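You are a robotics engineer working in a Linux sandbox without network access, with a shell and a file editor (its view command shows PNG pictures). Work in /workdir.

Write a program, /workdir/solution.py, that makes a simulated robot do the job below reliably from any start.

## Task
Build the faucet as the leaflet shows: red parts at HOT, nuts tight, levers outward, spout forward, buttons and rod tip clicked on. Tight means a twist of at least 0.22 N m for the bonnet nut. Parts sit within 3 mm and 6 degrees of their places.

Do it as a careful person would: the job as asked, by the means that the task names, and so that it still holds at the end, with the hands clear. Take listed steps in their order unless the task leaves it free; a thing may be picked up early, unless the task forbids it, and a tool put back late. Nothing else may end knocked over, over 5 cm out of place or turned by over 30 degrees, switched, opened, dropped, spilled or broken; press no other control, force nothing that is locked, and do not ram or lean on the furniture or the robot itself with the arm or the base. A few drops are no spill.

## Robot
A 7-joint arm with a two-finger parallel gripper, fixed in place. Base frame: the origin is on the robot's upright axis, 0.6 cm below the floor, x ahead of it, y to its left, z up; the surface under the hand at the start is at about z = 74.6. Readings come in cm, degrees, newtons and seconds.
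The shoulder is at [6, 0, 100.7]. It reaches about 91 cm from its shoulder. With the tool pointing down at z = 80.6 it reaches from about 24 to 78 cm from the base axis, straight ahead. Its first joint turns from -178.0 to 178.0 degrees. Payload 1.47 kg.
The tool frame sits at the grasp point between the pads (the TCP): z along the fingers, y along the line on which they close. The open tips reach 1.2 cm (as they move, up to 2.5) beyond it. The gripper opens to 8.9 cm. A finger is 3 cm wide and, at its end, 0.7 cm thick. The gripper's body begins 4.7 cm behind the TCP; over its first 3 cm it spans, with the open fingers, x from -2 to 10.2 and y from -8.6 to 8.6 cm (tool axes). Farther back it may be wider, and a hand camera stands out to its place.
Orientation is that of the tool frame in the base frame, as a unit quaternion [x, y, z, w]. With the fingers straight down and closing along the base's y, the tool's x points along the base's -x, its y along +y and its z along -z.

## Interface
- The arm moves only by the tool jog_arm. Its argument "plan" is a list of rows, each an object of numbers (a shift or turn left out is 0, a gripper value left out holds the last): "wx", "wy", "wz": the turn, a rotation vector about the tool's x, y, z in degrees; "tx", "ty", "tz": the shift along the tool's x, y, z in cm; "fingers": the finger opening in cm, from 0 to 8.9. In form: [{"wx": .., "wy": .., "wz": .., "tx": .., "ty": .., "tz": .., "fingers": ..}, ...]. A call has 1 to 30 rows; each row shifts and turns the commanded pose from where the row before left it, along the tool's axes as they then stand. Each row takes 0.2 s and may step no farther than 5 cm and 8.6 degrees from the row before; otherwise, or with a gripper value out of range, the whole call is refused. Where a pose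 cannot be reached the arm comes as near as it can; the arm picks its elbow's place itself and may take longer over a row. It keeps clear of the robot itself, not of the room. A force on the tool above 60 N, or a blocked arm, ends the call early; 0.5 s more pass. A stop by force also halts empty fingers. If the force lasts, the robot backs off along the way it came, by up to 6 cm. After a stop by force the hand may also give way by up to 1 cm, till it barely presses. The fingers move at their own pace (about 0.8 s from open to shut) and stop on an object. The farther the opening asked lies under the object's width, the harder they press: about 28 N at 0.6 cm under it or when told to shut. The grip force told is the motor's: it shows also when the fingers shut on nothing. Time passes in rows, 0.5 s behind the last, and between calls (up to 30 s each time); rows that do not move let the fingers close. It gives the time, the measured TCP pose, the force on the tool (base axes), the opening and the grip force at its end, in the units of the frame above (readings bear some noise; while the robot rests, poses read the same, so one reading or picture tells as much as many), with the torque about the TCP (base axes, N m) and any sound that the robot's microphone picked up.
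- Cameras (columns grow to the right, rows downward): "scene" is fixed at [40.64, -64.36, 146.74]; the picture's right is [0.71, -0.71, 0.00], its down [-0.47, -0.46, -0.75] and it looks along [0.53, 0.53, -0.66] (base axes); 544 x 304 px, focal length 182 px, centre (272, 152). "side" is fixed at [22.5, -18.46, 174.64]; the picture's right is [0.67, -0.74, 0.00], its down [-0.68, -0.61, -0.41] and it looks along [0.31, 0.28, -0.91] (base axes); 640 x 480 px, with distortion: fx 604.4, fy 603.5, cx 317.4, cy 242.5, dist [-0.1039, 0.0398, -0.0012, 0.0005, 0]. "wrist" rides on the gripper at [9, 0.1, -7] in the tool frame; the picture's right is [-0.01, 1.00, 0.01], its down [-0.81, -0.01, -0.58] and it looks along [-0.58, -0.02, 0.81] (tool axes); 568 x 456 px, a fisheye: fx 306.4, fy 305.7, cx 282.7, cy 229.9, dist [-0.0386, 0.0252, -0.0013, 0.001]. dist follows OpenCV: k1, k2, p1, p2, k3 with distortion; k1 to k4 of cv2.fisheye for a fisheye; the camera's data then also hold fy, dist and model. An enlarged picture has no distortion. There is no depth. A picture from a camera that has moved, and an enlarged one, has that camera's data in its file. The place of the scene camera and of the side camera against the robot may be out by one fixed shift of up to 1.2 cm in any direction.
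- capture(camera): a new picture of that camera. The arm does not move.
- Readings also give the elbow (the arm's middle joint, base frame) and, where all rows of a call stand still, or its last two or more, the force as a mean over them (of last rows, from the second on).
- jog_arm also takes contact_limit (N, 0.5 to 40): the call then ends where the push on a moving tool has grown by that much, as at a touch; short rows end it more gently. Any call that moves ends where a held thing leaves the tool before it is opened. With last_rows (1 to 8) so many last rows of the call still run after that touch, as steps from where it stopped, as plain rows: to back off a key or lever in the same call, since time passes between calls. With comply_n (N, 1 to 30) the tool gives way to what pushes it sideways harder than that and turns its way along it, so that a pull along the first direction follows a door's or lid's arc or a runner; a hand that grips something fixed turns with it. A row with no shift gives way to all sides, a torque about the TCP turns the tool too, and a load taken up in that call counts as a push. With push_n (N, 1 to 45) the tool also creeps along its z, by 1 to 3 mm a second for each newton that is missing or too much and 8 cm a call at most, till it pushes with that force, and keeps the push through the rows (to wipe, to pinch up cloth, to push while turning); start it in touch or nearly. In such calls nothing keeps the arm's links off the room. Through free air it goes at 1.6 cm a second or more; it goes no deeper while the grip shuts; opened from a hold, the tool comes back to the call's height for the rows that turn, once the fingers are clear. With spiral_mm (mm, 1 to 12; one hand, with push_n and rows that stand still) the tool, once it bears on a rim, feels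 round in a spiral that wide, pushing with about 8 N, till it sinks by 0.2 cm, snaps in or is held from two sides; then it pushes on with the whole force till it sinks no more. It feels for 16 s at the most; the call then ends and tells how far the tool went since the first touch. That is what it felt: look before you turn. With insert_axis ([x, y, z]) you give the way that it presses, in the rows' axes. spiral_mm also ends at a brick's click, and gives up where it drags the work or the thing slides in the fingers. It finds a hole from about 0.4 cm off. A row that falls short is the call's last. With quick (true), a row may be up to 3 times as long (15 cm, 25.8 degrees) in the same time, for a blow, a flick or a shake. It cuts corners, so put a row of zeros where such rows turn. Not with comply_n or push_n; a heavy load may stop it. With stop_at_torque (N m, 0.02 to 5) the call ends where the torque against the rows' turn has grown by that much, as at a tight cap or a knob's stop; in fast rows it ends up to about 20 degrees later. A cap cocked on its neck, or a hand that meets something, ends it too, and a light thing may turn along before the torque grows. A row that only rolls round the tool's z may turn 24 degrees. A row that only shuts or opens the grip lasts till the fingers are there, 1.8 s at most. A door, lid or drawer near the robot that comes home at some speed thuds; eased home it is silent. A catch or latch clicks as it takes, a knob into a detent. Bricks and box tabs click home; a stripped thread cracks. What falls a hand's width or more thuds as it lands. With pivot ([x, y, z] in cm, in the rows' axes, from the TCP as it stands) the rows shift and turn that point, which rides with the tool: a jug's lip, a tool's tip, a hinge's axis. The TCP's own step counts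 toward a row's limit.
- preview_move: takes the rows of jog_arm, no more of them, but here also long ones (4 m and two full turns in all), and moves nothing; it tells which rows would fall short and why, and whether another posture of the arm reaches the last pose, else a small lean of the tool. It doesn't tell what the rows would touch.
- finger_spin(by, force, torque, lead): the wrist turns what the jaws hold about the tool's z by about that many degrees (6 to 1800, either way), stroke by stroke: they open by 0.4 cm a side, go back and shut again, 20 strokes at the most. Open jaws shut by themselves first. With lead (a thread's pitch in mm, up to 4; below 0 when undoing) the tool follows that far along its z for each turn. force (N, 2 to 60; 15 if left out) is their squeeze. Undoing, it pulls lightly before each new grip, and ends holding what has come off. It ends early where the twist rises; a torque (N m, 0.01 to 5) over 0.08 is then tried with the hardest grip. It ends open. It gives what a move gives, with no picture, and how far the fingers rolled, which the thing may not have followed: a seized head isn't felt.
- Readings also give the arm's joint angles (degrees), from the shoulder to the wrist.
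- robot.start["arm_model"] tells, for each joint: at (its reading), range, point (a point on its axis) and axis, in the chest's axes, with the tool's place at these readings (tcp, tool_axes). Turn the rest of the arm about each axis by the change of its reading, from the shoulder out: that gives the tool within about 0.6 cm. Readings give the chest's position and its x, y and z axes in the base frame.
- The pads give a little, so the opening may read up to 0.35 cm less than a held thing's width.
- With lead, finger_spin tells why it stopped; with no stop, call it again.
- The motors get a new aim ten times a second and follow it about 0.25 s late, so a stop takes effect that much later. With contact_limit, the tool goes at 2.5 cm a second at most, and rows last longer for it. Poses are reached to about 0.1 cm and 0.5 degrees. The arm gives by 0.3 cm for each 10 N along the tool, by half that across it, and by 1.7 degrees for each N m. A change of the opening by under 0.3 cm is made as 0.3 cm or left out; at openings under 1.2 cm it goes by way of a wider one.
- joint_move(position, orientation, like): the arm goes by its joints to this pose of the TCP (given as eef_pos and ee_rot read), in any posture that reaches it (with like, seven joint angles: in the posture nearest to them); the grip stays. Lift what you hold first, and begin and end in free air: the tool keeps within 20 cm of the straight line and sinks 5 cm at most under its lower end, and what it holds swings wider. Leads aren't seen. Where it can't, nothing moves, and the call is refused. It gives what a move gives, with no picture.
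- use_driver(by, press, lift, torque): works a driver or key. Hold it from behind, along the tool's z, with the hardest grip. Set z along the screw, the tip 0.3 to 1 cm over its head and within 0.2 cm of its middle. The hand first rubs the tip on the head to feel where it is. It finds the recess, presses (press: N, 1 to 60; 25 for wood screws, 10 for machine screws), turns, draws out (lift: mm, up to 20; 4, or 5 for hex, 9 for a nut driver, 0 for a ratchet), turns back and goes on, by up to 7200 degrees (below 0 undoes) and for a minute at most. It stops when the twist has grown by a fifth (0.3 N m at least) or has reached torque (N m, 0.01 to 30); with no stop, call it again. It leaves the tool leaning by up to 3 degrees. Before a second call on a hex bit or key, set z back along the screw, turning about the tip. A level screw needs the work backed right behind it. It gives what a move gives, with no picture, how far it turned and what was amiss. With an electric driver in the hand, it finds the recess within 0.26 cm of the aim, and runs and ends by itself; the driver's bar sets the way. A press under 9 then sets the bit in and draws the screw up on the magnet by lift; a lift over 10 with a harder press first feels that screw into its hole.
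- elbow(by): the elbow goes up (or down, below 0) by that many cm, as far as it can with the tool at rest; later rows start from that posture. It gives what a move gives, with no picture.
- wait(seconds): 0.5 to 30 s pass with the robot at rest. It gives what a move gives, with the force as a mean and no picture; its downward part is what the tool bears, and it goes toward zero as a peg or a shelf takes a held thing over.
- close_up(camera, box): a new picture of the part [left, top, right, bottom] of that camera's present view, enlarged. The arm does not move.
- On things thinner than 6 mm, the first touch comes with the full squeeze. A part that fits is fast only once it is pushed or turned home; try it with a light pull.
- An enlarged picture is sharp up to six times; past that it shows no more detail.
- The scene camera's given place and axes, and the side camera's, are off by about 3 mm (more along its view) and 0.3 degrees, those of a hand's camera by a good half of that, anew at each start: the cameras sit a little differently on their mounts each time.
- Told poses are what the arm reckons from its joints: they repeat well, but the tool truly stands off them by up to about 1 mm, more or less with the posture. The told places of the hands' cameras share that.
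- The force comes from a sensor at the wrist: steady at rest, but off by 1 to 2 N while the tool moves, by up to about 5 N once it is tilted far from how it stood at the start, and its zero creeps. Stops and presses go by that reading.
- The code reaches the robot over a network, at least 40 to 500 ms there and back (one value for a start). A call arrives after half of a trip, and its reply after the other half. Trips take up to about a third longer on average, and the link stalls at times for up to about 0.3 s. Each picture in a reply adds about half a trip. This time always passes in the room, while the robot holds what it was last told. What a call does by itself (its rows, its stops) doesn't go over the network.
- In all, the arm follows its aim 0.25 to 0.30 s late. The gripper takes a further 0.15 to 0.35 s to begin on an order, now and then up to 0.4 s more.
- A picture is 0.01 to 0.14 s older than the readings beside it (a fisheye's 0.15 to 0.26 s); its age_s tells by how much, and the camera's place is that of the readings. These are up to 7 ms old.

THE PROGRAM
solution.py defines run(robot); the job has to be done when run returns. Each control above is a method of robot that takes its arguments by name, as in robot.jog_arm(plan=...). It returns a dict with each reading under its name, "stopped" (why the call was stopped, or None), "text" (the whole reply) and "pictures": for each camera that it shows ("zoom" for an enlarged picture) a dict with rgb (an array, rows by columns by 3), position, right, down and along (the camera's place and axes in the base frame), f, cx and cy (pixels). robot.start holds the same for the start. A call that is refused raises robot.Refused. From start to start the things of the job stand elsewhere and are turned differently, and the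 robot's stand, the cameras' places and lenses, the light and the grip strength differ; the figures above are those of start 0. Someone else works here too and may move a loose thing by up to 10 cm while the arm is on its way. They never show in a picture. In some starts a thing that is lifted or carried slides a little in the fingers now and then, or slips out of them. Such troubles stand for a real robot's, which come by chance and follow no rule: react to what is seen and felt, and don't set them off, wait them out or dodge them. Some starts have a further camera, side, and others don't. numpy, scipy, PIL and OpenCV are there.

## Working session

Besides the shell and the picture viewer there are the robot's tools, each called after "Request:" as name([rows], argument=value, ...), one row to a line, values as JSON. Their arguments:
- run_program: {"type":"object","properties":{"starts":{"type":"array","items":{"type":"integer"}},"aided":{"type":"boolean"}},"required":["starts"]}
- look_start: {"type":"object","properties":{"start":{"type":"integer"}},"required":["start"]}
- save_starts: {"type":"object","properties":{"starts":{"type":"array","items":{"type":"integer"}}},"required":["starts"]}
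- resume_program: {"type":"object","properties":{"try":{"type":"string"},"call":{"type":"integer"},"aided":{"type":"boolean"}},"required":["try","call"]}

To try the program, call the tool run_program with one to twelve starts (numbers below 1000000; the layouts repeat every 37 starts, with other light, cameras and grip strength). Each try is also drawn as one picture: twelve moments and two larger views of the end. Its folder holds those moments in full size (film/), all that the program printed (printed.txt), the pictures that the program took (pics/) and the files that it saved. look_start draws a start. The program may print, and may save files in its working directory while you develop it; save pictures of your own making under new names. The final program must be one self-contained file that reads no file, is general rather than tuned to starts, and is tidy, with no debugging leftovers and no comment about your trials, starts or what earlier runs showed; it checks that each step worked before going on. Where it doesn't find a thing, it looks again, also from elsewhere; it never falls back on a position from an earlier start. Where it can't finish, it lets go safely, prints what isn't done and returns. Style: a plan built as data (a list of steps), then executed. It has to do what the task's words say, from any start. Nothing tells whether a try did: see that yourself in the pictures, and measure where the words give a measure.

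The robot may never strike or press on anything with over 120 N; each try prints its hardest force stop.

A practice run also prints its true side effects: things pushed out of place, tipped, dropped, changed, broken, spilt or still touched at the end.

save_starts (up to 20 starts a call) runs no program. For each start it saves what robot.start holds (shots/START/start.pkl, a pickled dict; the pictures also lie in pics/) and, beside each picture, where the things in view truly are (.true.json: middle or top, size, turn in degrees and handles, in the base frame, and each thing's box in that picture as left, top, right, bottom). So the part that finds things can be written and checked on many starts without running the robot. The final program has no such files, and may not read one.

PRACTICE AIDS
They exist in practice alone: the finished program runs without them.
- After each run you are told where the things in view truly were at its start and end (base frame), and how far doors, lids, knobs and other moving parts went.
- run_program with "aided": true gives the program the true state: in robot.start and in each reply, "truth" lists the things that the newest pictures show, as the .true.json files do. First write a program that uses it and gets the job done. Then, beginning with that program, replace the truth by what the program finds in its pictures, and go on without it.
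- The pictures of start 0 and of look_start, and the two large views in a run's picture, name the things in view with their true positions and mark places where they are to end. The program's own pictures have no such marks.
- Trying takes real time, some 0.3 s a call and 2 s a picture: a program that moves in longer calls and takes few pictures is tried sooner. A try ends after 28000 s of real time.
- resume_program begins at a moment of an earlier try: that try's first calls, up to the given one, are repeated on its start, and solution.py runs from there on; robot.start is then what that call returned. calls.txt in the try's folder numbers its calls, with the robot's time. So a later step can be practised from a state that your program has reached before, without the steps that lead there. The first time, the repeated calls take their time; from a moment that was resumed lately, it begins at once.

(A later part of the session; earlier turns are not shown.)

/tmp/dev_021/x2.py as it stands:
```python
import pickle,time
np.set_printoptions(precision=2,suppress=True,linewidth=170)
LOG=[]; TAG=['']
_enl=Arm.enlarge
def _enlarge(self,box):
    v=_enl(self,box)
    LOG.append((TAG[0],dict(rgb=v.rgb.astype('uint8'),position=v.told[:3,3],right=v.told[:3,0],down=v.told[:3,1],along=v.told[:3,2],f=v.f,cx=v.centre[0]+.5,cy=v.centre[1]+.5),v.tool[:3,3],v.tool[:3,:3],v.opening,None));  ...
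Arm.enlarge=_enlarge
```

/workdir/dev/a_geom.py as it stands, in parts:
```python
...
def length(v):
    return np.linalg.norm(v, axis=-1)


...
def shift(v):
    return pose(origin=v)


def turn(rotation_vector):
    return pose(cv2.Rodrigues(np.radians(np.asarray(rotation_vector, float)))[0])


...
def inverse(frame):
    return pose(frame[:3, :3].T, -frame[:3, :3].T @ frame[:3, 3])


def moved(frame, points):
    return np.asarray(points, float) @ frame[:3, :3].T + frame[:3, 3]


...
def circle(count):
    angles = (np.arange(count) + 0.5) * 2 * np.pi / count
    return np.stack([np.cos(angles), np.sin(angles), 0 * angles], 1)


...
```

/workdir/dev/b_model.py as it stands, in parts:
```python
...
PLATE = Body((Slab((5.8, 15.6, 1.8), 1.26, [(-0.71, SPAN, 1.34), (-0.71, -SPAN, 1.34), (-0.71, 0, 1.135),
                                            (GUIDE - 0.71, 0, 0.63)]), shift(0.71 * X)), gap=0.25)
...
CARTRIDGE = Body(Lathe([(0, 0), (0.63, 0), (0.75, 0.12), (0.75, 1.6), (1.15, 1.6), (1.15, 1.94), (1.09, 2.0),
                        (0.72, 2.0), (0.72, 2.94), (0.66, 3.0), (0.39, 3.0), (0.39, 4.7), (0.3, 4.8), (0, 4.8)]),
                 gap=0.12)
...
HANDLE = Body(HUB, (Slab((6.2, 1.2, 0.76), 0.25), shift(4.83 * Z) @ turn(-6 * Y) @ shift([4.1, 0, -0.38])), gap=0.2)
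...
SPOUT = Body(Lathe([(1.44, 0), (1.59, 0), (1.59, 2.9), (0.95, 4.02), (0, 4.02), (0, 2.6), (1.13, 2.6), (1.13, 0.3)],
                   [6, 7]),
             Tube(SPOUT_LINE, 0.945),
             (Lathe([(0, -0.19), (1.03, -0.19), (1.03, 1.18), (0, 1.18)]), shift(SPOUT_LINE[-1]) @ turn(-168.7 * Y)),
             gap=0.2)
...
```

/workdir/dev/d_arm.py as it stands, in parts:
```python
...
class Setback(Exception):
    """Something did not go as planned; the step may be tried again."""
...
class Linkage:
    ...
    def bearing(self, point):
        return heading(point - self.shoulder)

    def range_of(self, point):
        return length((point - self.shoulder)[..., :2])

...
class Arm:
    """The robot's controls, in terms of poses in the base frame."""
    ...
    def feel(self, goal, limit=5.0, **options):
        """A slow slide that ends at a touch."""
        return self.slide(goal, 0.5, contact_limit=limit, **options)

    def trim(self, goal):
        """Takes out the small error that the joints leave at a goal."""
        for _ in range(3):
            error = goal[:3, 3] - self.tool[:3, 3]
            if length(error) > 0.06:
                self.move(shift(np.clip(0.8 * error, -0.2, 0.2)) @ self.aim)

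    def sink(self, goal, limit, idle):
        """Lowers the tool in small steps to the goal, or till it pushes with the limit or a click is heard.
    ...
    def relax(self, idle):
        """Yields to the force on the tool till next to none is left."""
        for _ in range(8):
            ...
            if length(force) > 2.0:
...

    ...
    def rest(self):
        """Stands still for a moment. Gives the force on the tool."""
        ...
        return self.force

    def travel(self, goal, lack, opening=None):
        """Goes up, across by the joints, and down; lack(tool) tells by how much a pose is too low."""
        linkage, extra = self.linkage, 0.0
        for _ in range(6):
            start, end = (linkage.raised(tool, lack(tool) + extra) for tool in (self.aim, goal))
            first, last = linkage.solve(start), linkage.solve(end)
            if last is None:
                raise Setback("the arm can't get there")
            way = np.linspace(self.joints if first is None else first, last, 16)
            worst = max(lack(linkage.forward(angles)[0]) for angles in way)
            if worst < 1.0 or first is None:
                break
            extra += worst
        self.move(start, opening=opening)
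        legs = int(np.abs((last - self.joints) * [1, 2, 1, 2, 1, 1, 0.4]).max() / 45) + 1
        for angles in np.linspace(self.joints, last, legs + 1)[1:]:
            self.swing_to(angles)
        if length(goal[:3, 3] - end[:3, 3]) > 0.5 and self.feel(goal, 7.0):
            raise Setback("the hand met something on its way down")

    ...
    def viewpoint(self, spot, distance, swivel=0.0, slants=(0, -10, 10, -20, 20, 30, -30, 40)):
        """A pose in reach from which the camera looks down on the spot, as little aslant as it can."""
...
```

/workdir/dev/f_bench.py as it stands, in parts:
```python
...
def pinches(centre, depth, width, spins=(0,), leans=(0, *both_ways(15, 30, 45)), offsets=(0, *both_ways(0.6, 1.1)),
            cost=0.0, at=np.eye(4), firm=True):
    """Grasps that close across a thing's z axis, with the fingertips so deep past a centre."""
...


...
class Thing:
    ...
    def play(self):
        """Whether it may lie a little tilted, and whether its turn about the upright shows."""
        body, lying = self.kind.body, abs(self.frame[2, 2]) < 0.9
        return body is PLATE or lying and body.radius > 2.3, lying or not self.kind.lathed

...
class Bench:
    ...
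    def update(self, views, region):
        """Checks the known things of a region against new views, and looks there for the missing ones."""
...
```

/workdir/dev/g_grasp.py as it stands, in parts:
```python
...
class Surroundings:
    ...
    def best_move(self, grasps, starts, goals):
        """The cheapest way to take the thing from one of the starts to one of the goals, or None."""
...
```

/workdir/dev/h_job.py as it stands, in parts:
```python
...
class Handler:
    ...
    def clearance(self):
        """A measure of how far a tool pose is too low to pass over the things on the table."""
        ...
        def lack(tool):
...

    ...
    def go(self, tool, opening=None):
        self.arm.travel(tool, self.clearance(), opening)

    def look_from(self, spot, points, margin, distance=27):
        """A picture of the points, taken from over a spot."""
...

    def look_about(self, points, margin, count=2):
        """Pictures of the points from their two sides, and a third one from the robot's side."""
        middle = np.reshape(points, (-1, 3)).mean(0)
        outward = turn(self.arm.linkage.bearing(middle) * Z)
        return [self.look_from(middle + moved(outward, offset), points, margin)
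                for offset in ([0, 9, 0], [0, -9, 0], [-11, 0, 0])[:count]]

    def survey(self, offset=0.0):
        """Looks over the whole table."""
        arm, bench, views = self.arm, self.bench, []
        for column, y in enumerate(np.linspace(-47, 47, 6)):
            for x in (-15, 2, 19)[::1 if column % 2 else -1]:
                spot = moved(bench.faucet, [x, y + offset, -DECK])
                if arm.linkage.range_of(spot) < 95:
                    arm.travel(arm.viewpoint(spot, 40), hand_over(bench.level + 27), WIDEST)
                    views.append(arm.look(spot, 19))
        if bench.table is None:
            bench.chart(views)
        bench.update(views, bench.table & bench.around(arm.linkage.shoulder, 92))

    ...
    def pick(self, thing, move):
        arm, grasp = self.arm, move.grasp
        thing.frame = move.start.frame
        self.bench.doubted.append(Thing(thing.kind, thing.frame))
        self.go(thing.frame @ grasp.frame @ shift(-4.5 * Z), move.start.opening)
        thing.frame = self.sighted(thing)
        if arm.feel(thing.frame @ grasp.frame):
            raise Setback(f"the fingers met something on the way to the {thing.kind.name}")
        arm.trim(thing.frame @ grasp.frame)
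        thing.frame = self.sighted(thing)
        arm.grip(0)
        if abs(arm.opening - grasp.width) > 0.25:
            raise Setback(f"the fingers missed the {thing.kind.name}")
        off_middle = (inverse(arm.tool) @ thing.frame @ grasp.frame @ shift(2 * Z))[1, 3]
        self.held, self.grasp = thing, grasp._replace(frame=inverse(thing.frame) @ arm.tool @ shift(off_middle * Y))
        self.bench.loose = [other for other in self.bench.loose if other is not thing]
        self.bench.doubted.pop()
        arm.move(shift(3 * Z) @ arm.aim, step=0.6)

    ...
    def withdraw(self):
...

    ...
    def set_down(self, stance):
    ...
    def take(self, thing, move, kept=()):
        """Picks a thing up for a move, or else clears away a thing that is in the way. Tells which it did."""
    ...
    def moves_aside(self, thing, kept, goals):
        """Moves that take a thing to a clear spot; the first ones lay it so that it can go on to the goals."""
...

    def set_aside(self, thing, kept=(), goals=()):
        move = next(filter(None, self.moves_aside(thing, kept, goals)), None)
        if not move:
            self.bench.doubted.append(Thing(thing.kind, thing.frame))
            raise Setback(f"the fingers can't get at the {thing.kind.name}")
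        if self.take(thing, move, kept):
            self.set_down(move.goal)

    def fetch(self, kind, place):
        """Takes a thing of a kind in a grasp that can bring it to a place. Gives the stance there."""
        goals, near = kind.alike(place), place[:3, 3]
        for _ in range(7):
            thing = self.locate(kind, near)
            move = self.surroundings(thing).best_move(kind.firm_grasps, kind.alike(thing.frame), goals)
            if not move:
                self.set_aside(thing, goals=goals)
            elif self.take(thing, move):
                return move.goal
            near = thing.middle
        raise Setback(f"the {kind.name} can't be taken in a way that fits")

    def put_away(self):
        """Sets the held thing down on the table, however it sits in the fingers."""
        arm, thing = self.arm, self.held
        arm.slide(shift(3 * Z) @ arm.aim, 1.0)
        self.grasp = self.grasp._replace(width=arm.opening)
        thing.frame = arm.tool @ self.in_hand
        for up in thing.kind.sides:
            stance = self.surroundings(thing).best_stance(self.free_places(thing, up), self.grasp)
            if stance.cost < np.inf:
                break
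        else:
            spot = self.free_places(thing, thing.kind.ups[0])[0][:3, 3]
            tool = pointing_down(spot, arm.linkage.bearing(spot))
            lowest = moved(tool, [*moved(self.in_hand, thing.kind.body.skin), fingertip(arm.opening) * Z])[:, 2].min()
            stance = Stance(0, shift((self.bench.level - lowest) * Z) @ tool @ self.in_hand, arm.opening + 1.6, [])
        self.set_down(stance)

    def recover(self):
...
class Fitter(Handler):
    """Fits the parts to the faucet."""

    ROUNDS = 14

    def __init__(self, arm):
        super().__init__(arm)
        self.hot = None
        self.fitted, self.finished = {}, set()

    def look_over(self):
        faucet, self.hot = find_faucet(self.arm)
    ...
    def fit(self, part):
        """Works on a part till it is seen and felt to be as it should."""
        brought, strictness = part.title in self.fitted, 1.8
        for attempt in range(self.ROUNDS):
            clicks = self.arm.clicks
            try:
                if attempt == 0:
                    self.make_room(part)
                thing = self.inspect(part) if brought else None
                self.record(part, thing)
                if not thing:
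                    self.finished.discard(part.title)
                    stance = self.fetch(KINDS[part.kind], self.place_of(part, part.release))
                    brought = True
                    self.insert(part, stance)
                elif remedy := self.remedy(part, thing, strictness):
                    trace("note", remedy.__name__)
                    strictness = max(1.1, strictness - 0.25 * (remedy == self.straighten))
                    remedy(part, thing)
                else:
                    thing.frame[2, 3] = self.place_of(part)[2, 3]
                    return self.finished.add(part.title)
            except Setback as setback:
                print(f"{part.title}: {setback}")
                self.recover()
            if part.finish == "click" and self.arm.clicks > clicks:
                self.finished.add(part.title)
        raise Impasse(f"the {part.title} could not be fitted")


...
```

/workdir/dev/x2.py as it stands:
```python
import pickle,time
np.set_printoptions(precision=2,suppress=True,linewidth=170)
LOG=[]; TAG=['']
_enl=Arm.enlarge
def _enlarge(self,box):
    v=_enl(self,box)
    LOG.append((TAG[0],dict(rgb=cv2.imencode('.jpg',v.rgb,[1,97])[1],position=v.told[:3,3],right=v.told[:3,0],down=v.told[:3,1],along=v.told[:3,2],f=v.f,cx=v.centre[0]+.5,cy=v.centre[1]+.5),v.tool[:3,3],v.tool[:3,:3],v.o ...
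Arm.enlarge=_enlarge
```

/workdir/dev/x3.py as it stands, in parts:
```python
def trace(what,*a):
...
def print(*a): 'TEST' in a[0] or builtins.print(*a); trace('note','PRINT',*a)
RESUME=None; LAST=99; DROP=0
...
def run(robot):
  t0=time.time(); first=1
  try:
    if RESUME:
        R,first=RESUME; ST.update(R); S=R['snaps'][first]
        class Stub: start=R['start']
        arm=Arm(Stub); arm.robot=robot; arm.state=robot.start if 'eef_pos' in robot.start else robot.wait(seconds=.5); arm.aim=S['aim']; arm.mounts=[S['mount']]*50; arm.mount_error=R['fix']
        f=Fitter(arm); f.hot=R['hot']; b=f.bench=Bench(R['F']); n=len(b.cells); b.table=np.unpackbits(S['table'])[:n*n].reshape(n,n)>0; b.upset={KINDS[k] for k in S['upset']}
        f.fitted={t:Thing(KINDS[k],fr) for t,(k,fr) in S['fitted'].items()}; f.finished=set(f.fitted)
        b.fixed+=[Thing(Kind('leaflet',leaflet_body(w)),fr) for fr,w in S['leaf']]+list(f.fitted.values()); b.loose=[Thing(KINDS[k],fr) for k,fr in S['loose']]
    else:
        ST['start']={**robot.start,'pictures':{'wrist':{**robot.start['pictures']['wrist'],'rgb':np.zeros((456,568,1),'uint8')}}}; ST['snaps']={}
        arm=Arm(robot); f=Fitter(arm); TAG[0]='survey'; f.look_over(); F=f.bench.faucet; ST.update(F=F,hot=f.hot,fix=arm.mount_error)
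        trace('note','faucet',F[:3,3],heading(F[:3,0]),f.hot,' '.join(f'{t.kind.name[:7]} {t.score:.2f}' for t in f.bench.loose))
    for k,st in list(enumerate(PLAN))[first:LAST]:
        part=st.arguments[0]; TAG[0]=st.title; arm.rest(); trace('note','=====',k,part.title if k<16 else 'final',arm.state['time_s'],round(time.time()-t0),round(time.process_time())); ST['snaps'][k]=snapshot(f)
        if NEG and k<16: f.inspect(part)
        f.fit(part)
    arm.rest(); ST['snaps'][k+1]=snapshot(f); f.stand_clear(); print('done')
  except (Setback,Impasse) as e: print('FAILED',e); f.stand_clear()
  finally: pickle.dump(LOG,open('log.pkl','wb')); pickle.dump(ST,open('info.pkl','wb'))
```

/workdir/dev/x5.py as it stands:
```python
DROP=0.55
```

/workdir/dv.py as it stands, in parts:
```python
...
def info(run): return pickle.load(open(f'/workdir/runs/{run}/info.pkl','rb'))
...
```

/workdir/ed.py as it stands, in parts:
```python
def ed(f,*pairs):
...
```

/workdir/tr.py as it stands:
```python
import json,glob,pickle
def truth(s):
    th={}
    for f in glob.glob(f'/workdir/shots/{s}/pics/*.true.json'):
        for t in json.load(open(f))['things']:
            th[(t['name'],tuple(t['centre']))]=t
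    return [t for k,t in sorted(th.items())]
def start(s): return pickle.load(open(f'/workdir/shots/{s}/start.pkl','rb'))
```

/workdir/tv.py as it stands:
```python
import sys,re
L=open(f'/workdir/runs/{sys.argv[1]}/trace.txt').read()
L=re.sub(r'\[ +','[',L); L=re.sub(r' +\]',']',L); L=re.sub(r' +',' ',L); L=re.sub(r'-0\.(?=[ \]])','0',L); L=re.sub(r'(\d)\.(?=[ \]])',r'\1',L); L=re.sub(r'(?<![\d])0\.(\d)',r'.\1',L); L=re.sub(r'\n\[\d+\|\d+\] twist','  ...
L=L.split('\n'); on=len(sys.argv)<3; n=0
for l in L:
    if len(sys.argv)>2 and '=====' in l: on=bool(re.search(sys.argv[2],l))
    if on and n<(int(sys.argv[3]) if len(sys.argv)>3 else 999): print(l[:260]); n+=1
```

```bash
cd /workdir && python3 - <<'E'
import numpy as np
L=[l.split() for l in open('runs/021_start4/calls.txt') if l[0].isdigit()]
d=[float(b[1])-float(a[1]) for a,b in zip(L,L[1:]) if b[3]=='joint_move']
print(np.percentile(d,[0,5,25,50,75,95,100]),len(d))
E
grep -h "take.*cartridge" runs/022_*/trace.txt | cut -c1-140; sed -n 1,60p dev/x1.py | head -5; cat /tmp/t6.py
```

```text
[1.1  1.2  1.4  1.6  2.2  2.41 3.1 ] 259
[76|424] take red cartridge sc0.54 s0 @[  1.  -14.   -0.7] cost 0.0+0.2+0.2 lean0 to[0. 5. 3.] []
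[86|501] take blue cartridge sc0.52 s0 @[-17.8 -11.8  -0.6] cost 0.0+0.2+0.2 lean0 to[ 0. -5.  3.] []
[69|392] take red cartridge sc0.51 s0 @[ -3.7 -25.2  -0.6] cost 0.0+0.2+0.2 lean0 to[0. 5. 3.] []
[76|434] take red cartridge sc0.49 s2 @[ -1.  -19.   -1.9] cost 7.9+1.1+2.3 lean90 to[0. 5. 3.] []
[86|507] take blue cartridge sc0.51 s0 @[ -0.6 -11.7  -0.6] cost 0.7+2.1+0.2 lean0 to[ 0. -5.  3.] []
[55|311] take red cartridge sc0.52 s0 @[11.9  2.1 -0.7] cost 0.0+0.2+0.2 lean0 to[0. 5. 3.] []
[62|352] take red cartridge sc0.38 s2 @[ 13.5 -16.   -2. ] cost 5.0+0.0+0.1 lean90 to[ -7. -44.  -2.] []
[67|386] take red cartridge sc0.53 s1 @[ -8.5 -46.2  -1.7] cost 1.5+6.4+0.9 lean15 to[0. 5. 3.] []
[77|463] take blue cartridge sc0.52 s0 @[-20.5 -27.6  -0.6] cost 0.0+0.2+0.2 lean0 to[ 0. -5.  3.] []
[84|502] take blue cartridge sc0.48 s2 @[ -1.8 -15.6  -2. ] cost 5.7+2.5+0.1 lean90 to[ -7. -44.  -2.] []
[89|539] take blue cartridge sc0.46 s2 @[ -9.8 -45.5  -2.2] cost 6.5+0.8+2.8 lean105 to[-12. -31.  -2.] []
[94|571] take blue cartridge sc0.52 s1 @[-11.9 -33.   -1.8] cost 1.5+6.1+0.9 lean15 to[ 0. -5.  3.] []
[57|359] take red cartridge sc0.58 s0 @[ 14.4 -10.4  -0.6] cost 0.0+0.2+0.2 lean0 to[0. 5. 3.] []
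[64|400] take red cartridge sc0.54 s2 @[ 13.9 -11.   -2. ] cost 5.7+1.4+0.1 lean90 to[ -7. -39.  -2.] []
[69|437] take red cartridge sc0.54 s2 @[ -8.7 -41.6  -2. ] cost 5.0+0.8+0.1 lean90 to[-9. 20. -2.] []
[76|484] take red cartridge sc0.54 s2 @[ -6.7 -41.8  -2. ] cost 10.1+3.8+2.2 lean135 to[-9. 22. -1.] []
[81|522] take red cartridge sc0.39 s2 @[-11.2  21.9  -2.1] cost 5.0+0.0+0.1 lean90 to[ -7. -39.  -2.] []
[86|556] take red cartridge sc0.55 s1 @[ -9.1 -40.3  -1.8] cost 8.6+1.5+1.1 lean75 to[0. 5. 3.] []
[96|631] take blue cartridge sc0.56 s0 @[17.7  8.7 -0.6] cost 0.8+0.3+1.0 lean15 to[ 0. -5.  3.] []
import pickle,time
np.set_printoptions(precision=2,suppress=True,linewidth=170)
LOG=[]
def setup(robot):
    if 'arm_model' not in robot.start or 'wrist' not in robot.start.get('pictures',{}):
from dv import *
import tr
def setup(s):
    F,L,tab,lf=pickle.load(open(f'/tmp/bench{s}.pkl','rb'))
    B=Bench(F); B.table=tab; B.fixed+=[Thing(Kind('leaflet',leaflet_body(w)),f) for w,f in lf]
    B.loose=[Thing(KINDS[n],f) for n,f,_ in L]
    class A: linkage=Linkage(tr.start(s))
    H=Fitter(A); H.bench=B; H.hot=1; return H,B,F
def d(m): return '-' if not m else f"{m.cost:.0f}l{angle_between(m.grasp.frame[:3,2],-Z):.0f}"
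if __name__=='__main__':
  for s in map(int,sys.argv[1:]):
    H,B,F=setup(s); rng=np.random.default_rng(s)
    for p in PARTS:
        k=KINDS[p.kind]; t=B.all_of(k)[0]; goals=k.alike(H.place_of(p,p.release)); out=[]; t0=time.time()
        for i,up in enumerate([None,*k.sides[len(k.ups):]]):
            if i: t.frame=H.free_places(t,up)[rng.integers(12)]
            m=H.surroundings(t).best_move(k.firm_grasps,k.alike(t.frame),goals)
            if m: out.append(d(m))
            else:
                m=next(filter(None,H.moves_aside(t,(),goals)),None); out.append('aside:'+d(m)+(f'>s{Thing(k,m.goal.frame).side} z{Thing(k,m.goal.frame).skin[:,2].min()-B.level:.1f}' if m else ''))
        print(p.title,out,f'{time.time()-t0:.0f}s')
        B.loose.remove(t); t.frame=H.place_of(p); H.record(p,t)
```

```bash
cd /workdir && cat ed.py && python3 - <<'E'
from ed import ed
ed('d_arm.py',
'''    def travel(self, goal, lack, opening=None):
        """Goes up, across by the joints, and down; lack(tool) tells by how much a pose is too low."""
''','''    def travel(self, goal, lack, opening=None, leg=45):
        """Goes up, across by the joints, and down; lack(tool) tells by how much a pose is too low.

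        The shorter the legs of the way across are (in degrees), the more slowly it goes.
        """
''',
'.max() / 45) + 1','.max() / leg) + 1')
ed('f_bench.py','return body is PLATE or lying and body.radius > 2.3, lying or not self.kind.lathed',
 'return body is PLATE or lying and body in (CARTRIDGE, HANDLE, SPOUT), lying or not self.kind.lathed')
ed('h_job.py',
'self.arm.travel(tool, self.clearance(), opening)','self.arm.travel(tool, self.clearance(), opening, 7 if self.held else 45)',
('    def look_about(','    def survey('),
'''    def look_about(self, points, margin, count=2):
        """Pictures of the points from their two sides, and a third one from before or behind them."""
        linkage, middle = self.arm.linkage, np.reshape(points, (-1, 3)).mean(0)
        outward, reach = turn(linkage.bearing(middle) * Z), linkage.range_of(middle)
        offsets = np.array([9 * Y, -9 * Y, (-11 if reach > 38 else 11) * X]) + (np.clip(reach, 24, 78) - reach) * X
        return [self.look_from(middle + moved(outward, offset), points, margin) for offset in offsets[:count]]

''',
('    def set_aside(','    def fetch('),
'''    def set_aside(self, thing, kept=(), goals=()):
        move = next(filter(None, self.moves_aside(thing, kept, goals)), None)
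        if not move:
            self.drag_out(thing)
        elif self.take(thing, move, kept):
            self.set_down(move.goal)

    def drag_out(self, thing):
        """Draws a thing that the fingers can't get round into the open, with their tips pressed on its top."""
        arm, bench, skin = self.arm, self.bench, thing.skin
        bench.doubted.append(Thing(thing.kind, thing.frame))
        surroundings = self.surroundings(thing, bench.loose)
        walls = cKDTree(np.vstack([surroundings.points[surroundings.points[:, 2] > skin[:, 2].min() + 0.3],
                                   bench.cells[~bench.table]])[:, :2])

        def room(way):
            return sum(np.sqrt(walls.query((skin + share * way)[:, :2])[0].min()) for share in (0.1, 0.3, 0.6, 1))

        crest = skin[skin[:, 2] > skin[:, 2].max() - 0.15]
        spot = crest[length(crest - thing.middle).argmin()] + 0.6 * Z
        presses = pinches(spot, 0, 0, range(0, 360, 15), [0], (0, 0.8, -0.8), at=inverse(thing.frame))
        way = shift(max(4 * circle(24), key=room))
        move = surroundings.best_move(sorted(presses, key=lambda press: press.cost), [thing.frame], [way @ thing.frame])
        if not move:
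            raise Setback(f"the fingers can't get at the {thing.kind.name}")
        trace("take", thing, move, [])
        tool = thing.frame @ move.grasp.frame
        self.go(tool, 0)
        idle = arm.rest()
        arm.sink(shift(-1.5 * Z) @ tool, 3 + thing.kind.body.radius, idle)
        trace("pressed", self, idle)
        arm.move(way @ arm.aim, step=0.4)
        trace("pressed", self, idle)
        arm.relax(idle)
        thing.frame = way @ thing.frame
        self.withdraw()

''',
'''            if part.finish == "click" and self.arm.clicks > clicks:''','''            if part.finish == "click" and self.arm.clicks > clicks:''',
'ROUNDS = 14','ROUNDS = 20')
ed('x3.py',"R,first=RESUME; ST.update(R); S=R['snaps'][first]",
 "now=robot.start if 'eef_pos' in robot.start else robot.wait(seconds=.5); _,R,first,extra=min(RESUME,key=lambda r:abs(r[0]-now['time_s'])); exec(extra,globals()); ST.update(R); S=R['snaps'][first]",
 "arm.state=robot.start if 'eef_pos' in robot.start else robot.wait(seconds=.5); arm.aim=S['aim']","arm.state=now; arm.aim=arm.tool")
E
cat > res.py <<'E'
# usage: res.py RUN:STEP[:CALL[:python;flags]] ... -> writes dev/x4.py, builds, prints the call numbers
import sys,pickle,zlib,base64,os
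out=[]
for a in sys.argv[1:]:
    run,k,call,extra=(a.split(':',3)+['',''])[:4]; k=int(k)
    R=pickle.load(open(f'/workdir/runs/{run}/info.pkl','rb')); R['snaps']={k:R['snaps'][k]}
    t=R['snaps'][k]['t']; L=[l.split() for l in open(f'/workdir/runs/{run}/calls.txt') if l[0].isdigit()]
    l=[l for l in L if l[0]==call][0] if call else min(L,key=lambda l:abs(float(l[1])-t))
    print(run,l); out.append((float(l[1]),R,k,extra))
open('/workdir/dev/x4.py','w').write(f"import zlib,base64\nRESUME=pickle.loads(zlib.decompress(base64.b64decode({base64.b64encode(zlib.compress(pickle.dumps(out)))!r})))\nNEG=False\n")
os.system('cd /workdir && ./build.sh dev/x2.py dev/x3.py dev/x4.py')
E
python3 tv.py 022_start2 | cut -c1-150 | head -20;  python3 tv.py 022_start0 | cut -c1-150 | tail -8; python3 tv.py 022_start3 | cut -c1-150 | tail -8;
./py - <<'E'
from dv import *
import tr
class R: start=tr.start(0)
a=Arm(R)
for r in (15,20,22,24,26,30,70,75,78,80,85,90):
    try: a.viewpoint(a.linkage.shoulder*[1,1,0]+[r,0,75],27); print(r,'ok',end=' ')
    except Setback: print(r,'no',end=' ')
E
```

```text
def ed(f,*pairs):
    f='/workdir/dev/'+f; s=open(f).read()
    for a,b in zip(pairs[::2],pairs[1::2]):
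        if isinstance(a,tuple): i=s.index(a[0]); j=s.index(a[1],i) if a[1] else len(s); s=s[:i]+b+s[j:]
        else: assert s.count(a)==1,(s.count(a),a); s=s.replace(a,b)
    open(f,'w').write(s)
[25|113] faucet [29.57 48.84 76.1] 49.56313582103952 1 block .53 cover p .63 handle .50 handle .47 spout .44 nut .61 nut .60 ring .53 red but .53 blue
[25|114] ===== 1 cover plate 148.1 188 43
[27|124] inspect d[.1 -.12 2.61][.1 -.1 0] .18 col1.00
[27|124] inspect d[-.43 .48 .9][14.1 11 -.2] .14 col1.00
[29|133] take cover plate sc.59 s0 @[-10.2 -4 -2.1] cost 2.5+.3+.6 lean0 to[0 0 0] []
[30|139] sighted cover plate d[.03 -.03 .01] .87 
[31|142] sighted cover plate d[.02 -.01 -.02] .89 
[31|148] PRINT cover plate: TEST DROP
[36|172] PRINT cover plate: the fingers can't get at the cover plate
[41|194] PRINT cover plate: the fingers can't get at the cover plate
[44|208] search 0 cover plate
[47|221] search 1 cover plate
[64|305] search 2 cover plate
[69|330] PRINT cover plate: the fingers can't get at the cover plate
[74|352] PRINT cover plate: the fingers can't get at the cover plate
[77|366] search 0 cover plate
[80|379] search 1 cover plate
[97|463] search 2 cover plate
[102|488] PRINT cover plate: the fingers can't get at the cover plate
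[107|510] PRINT cover plate: the fingers can't get at the cover plate
[88|516] ! jog_arm thud [.4 -.2 .6] w 3.48
[88|518] PRINT COLD cartridge: TEST DROP
[90|528] PRINT while backing off: the camera can't be brought there
[92|538] PRINT while backing off: the camera can't be brought there
[94|548] PRINT while backing off: the camera can't be brought there
[96|558] PRINT while backing off: the camera can't be brought there
[96|558] PRINT FAILED the hand can't be brought clear

[303|1883] ! jog_arm thud [.2 -.1 -.4] w 3.88
[303|1884] PRINT COLD button: TEST DROP
[305|1894] PRINT while backing off: the camera can't be brought there
[307|1904] PRINT while backing off: the camera can't be brought there
[309|1914] PRINT while backing off: the camera can't be brought there
[311|1924] PRINT while backing off: the camera can't be brought there
[311|1924] PRINT FAILED the hand can't be brought clear

15 no 20 no 22 ok 24 ok 26 ok 30 ok 70 ok 75 ok 78 ok 80 ok 85 ok 90 ok 
```

```bash
cd /workdir && python3 - <<'E'
from ed import ed
ed('h_job.py','''        trace("pressed", self, idle)
        arm.move(way @ arm.aim, step=0.4)
''','''        trace("pressed", self, idle)
        if (tool - arm.tool)[2, 3] > 1.0:
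            raise Setback(f"the {thing.kind.name} is not where it seemed to be")
        arm.move(way @ arm.aim, step=0.4)
''')
E
./py res.py 022_start2:1:148:LAST=2 022_start6:8:980:LAST=10 022_start0:5:518:LAST=6
```

```text
022_start2 ['148', '190.7', 's', 'jog_arm']
022_start6 ['980', '1384.7', 's', 'jog_arm']
022_start0 ['518', '654.5', 's', 'jog_arm']
```

Request:
resume_program(try="022_start2", call=148)

```text
start 2: the program ran to its end; ended at 307 s after 108 calls; force stops 0; side effects: none; picture: runs/023_start2/film.png
truly, at the start (base frame, cm): cover plate middle [26.0, 38.4, 73.9], turned -61.0 degrees; valve seat middle [15.0, 51.0, 73.7], turned -1.0 degrees; hot cartridge middle [53.2, 52.8, 75.4], turned -156.0 degrees; faucet handle middle [20.0, 78.3, 76.2], turned 160.0 degrees; valve seat middle [6.6, 55.9, 73.7], turned 130.0 degrees; cold cartridge middle [40.2, 55.0, 75.4], turned -10.0 degrees; faucet handle middle [33.8, 64.5, 76.2], turned 17.0 degrees; spout ring middle [8.9, 50.6, 73.5], turned 74.0 degrees; spout middle [60.0, 26.3, 74.3], turned 20.0 degrees; lift rod middle [56.0, 36.0, 77.8], turned 108.0 degrees; bonnet nut middle [40.3, 25.0, 73.8], turned -178.0 degrees; hot index button middle [48.1, 22.7, 73.8], turned -19.0 degrees; bonnet nut middle [43.4, 28.8, 73.8], turned -29.0 degrees; cold index button middle [35.8, 20.0, 73.8], turned -103.0 degrees; lift rod tip middle [0.0, 59.0, 73.9], turned -1.0 degrees; parts block middle [51.6, 37.1, 74.9], turned -19.0 degrees
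truly, at the end (base frame, cm): cover plate middle [30.0, 49.3, 76.9], turned -41.0 degrees; valve seat middle [15.0, 51.0, 73.7], turned -1.0 degrees; hot cartridge middle [53.2, 52.8, 75.4], turned -156.0 degrees; faucet handle middle [20.0, 78.3, 76.2], turned 160.0 degrees; valve seat middle [6.6, 55.9, 73.7], turned 130.0 degrees; cold cartridge middle [40.2, 55.0, 75.4], turned -10.0 degrees; faucet handle middle [33.8, 64.5, 76.2], turned 17.0 degrees; spout ring middle [8.9, 50.6, 73.5], turned 74.0 degrees; spout middle [60.0, 26.3, 74.3], turned 20.0 degrees; lift rod middle [56.0, 36.0, 77.8], turned 108.0 degrees; bonnet nut middle [40.3, 25.0, 73.8], turned -178.0 degrees; hot index button middle [48.1, 22.7, 73.8], turned -19.0 degrees; bonnet nut middle [43.4, 28.8, 73.8], turned -29.0 degrees; cold index button middle [35.8, 20.0, 73.8], turned -103.0 degrees; lift rod tip middle [0.0, 59.0, 73.9], turned -1.0 degrees; parts block middle [51.6, 37.1, 74.9], turned -19.0 degrees
done
```

```bash
cd /workdir && python3 tv.py 023_start2 | cut -c1-150
```

```text
[0|1] ===== 1 cover plate 191.7 1 1
[4|18] take cover plate sc.64 s0 @[-9.3 -3 -2.1] cost .0+.2+.2 lean0 to[-14 -3 -3] []
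[4|27] pressed tip z-1.17 F[-3 -4 14] clicks0
[4|28] pressed tip z-1.20 F[2 3 11] clicks0
[6|41] take cover plate sc.66 s0 @[-12.7 -3.2 -2.1] cost .0+.2+3.3 lean0 to[0 0 0] []
[7|47] sighted cover plate d[.01 -.02 -.01] .85 
[8|53] sighted cover plate d[-.01 -.05 0] .85 
[9|68] hold kept[-.04 0 .01][0 0 .1] .70 slid[-.04 0 .02][0 0 .1] .70
[10|70] host posts d[.03 -.01 0] .18
[10|93] sunk left -.02 at[0 0 -.02] F[-5 -8 16]
[12|106] inspect d[.08 .04 -.04][.2 0 0] .61 col1.00
[12|108] PRINT done
```

Request:
resume_program(try="022_start6", call=980)

```text
start 6: the program ran to its end; ended at 1912 s after 445 calls; force stops 0; side effects: none; picture: runs/024_start6/film.png
truly, at the start (base frame, cm): cover plate middle [41.3, 21.3, 74.3], turned 105.0 degrees; valve seat middle [24.1, 44.8, 74.1], turned -30.0 degrees; hot cartridge middle [65.3, 35.0, 75.8], turned -87.0 degrees; faucet handle middle [36.4, 64.0, 76.6], turned 50.0 degrees; valve seat middle [54.2, 10.4, 74.1], turned -88.0 degrees; cold cartridge middle [55.5, 51.8, 75.8], turned -41.0 degrees; faucet handle middle [17.4, 53.9, 76.6], turned 166.0 degrees; spout ring middle [55.6, 46.8, 73.9], turned -50.0 degrees; spout middle [75.6, 15.2, 74.8], turned -64.0 degrees; lift rod middle [79.1, 21.9, 78.2], turned 34.0 degrees; bonnet nut middle [51.1, 50.0, 74.3], turned -19.0 degrees; hot index button middle [56.8, 4.3, 74.2], turned -150.0 degrees; bonnet nut middle [60.5, 9.0, 74.3], turned -133.0 degrees; cold index button middle [38.1, 52.5, 74.2], turned -38.0 degrees; lift rod tip middle [61.7, 48.1, 74.4], turned -143.0 degrees
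truly, at the end (base frame, cm): cover plate middle [48.1, 34.2, 77.3], turned -49.0 degrees; valve seat middle [44.3, 37.7, 78.3], turned -62.0 degrees; hot cartridge middle [44.4, 37.6, 81.5], turned 72.0 degrees; faucet handle middle [17.0, 71.6, 76.6], turned 90.0 degrees; valve seat middle [50.8, 29.8, 78.3], turned -69.0 degrees; cold cartridge middle [50.9, 29.8, 81.5], turned -46.0 degrees; faucet handle middle [17.4, 53.9, 76.6], turned 166.0 degrees; spout ring middle [55.6, 46.8, 73.9], turned -50.0 degrees; spout middle [75.6, 15.2, 74.8], turned -64.0 degrees; lift rod middle [49.6, 35.4, 80.1], turned -9.0 degrees; bonnet nut middle [44.3, 37.6, 80.6], turned -40.0 degrees; hot index button middle [56.8, 4.3, 74.2], turned -150.0 degrees; bonnet nut middle [50.9, 29.8, 80.7], turned -132.0 degrees; cold index button middle [38.1, 52.5, 74.2], turned -38.0 degrees; lift rod tip middle [49.6, 35.4, 83.6], turned -103.0 degrees; parts block middle [79.0, 25.6, 75.3], turned -57.0 degrees
lift rod: the fingers met something on the way to the rod
lift rod: the fingers met something on the way to the rod
done
```

```bash
cd /workdir && python3 tv.py 024_start6 | cut -c1-130; printf 'NEG=False\n' > dev/x5.py; ./build.sh dev/x2.py dev/x3.py dev/x5.py
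```

```text
[0|1] ===== 8 lift rod 1385.8 1 1
[6|25] search 0 rod
[9|38] search 1 rod
[27|126] search 2 rod
[32|148] take rod sc.48 s1 @[13.4 -20.4 -2.8] cost .0+.1+.1 lean90 to[9 -15 -3] []
[32|158] pressed tip z-2.42 F[-2 1 10] clicks0
[32|159] pressed tip z-2.45 F[4 -2 8] clicks0
[36|182] take rod sc.47 s1 @[11.2 -18.5 -2.8] cost 7.9+.1+15.7 lean90 to[3 0 0] ['handle']
[38|191] take handle sc.55 s0 @[10.9 30.4 .1] cost .0+.4+.4 lean0 to[-1 47 -3] []
[39|197] sighted handle d[-.07 -.07 0] .60 
[40|200] sighted handle d[-.04 -.03 .01] .68 
[41|209] hold kept[.04 0 -.01][.1 -.2 .2] .67 slid[.04 0 -.01][.1 -.3 .2] .67
[43|229] take rod sc.51 s1 @[11.2 -18.4 -2.8] cost 7.9+.1+3.7 lean90 to[3 0 0] []
[44|236] sighted rod d[-.03 .01 0] .86 
[44|237] ! jog_arm stopped in row 9: the force on the tool changed by as much as was asked; the commanded pose now lies on the ro 
[44|237] PRINT lift rod: the fingers met something on the way to the rod
[49|262] take rod sc.47 s1 @[11.2 -18.4 -2.8] cost 7.9+.4+3.7 lean90 to[3 0 0] []
[50|268] sighted rod d[.05 -.06 0] .75 
[50|269] ! jog_arm stopped in row 10: the force on the tool changed by as much as was asked; the commanded pose now lies on the r 
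[50|269] PRINT lift rod: the fingers met something on the way to the rod
[55|294] take rod sc.47 s1 @[11.2 -18.4 -2.8] cost 7.9+.4+3.7 lean90 to[3 0 0] []
[56|300] sighted rod d[.06 -.05 0] .80 
[57|303] sighted rod d[-.01 -.03 0] .82 
[58|323] hold kept[0 -.08 -.01][0 -.1 0] .55 slid[0 -.08 -.01][0 -.1 0] .55
[59|325] host posts d[0 -.01 0] .60
[59|338] sunk left -.10 at[2.68 -.04 -.1] F[0 0 8]
[61|354] inspect d[0 0 0][.6 -.2 -40] .61 col1.00
[61|355] ===== 9 rod tip 1811.4 341 31
[63|364] take rod tip sc.62 s0 @[20.1 2 -2.1] cost 1.5+.0+.5 lean15 to[3 0 6] []
[64|369] sighted rod tip d[-.03 -.05 0] .97 
[65|372] sighted rod tip d[-.05 0 0] .88 
[66|392] hold kept[0 0 0][0 -.1 0] .77 slid[.01 0 -.02][0 -.1 0] .77
[67|394] host rod d[0 0 0] .67
[67|402] sunk left -.05 at[2.61 -.05 6.3] F[0 0 7]
[69|415] inspect d[.02 -.04 -.01][0 -.1 0] .73 col1.00
[69|415] click
[69|428] ! jog_arm snap [-.7 -.2 24.1] w .0
[69|429] pressed tip z8.00 F[-1 -1 28] clicks1
[71|443] inspect d[.05 .03 0][0 -.2 0] .75 col1.00
[71|445] PRINT done
```

```bash
cd /workdir && python3 - <<'E'
from ed import ed
ed('h_job.py','''        if arm.feel(thing.frame @ grasp.frame):
            raise Setback(f"the fingers met something on the way to the {thing.kind.name}")
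        arm.trim(thing.frame @ grasp.frame)
''','''        tool = thing.frame @ grasp.frame
        if not arm.feel(tool):
            arm.trim(tool)
        elif length((tool - arm.tool)[:3, 3]) > 0.25:
            raise Setback(f"the fingers met something on the way to the {thing.kind.name}")
''')
E
./build.sh dev/x2.py dev/x3.py dev/x5.py; free -m; nproc
```

```text
               total        used        free      shared  buff/cache   available
Mem:            3984         348        3628          13         238        3636
Swap:              0           0           0
2
```

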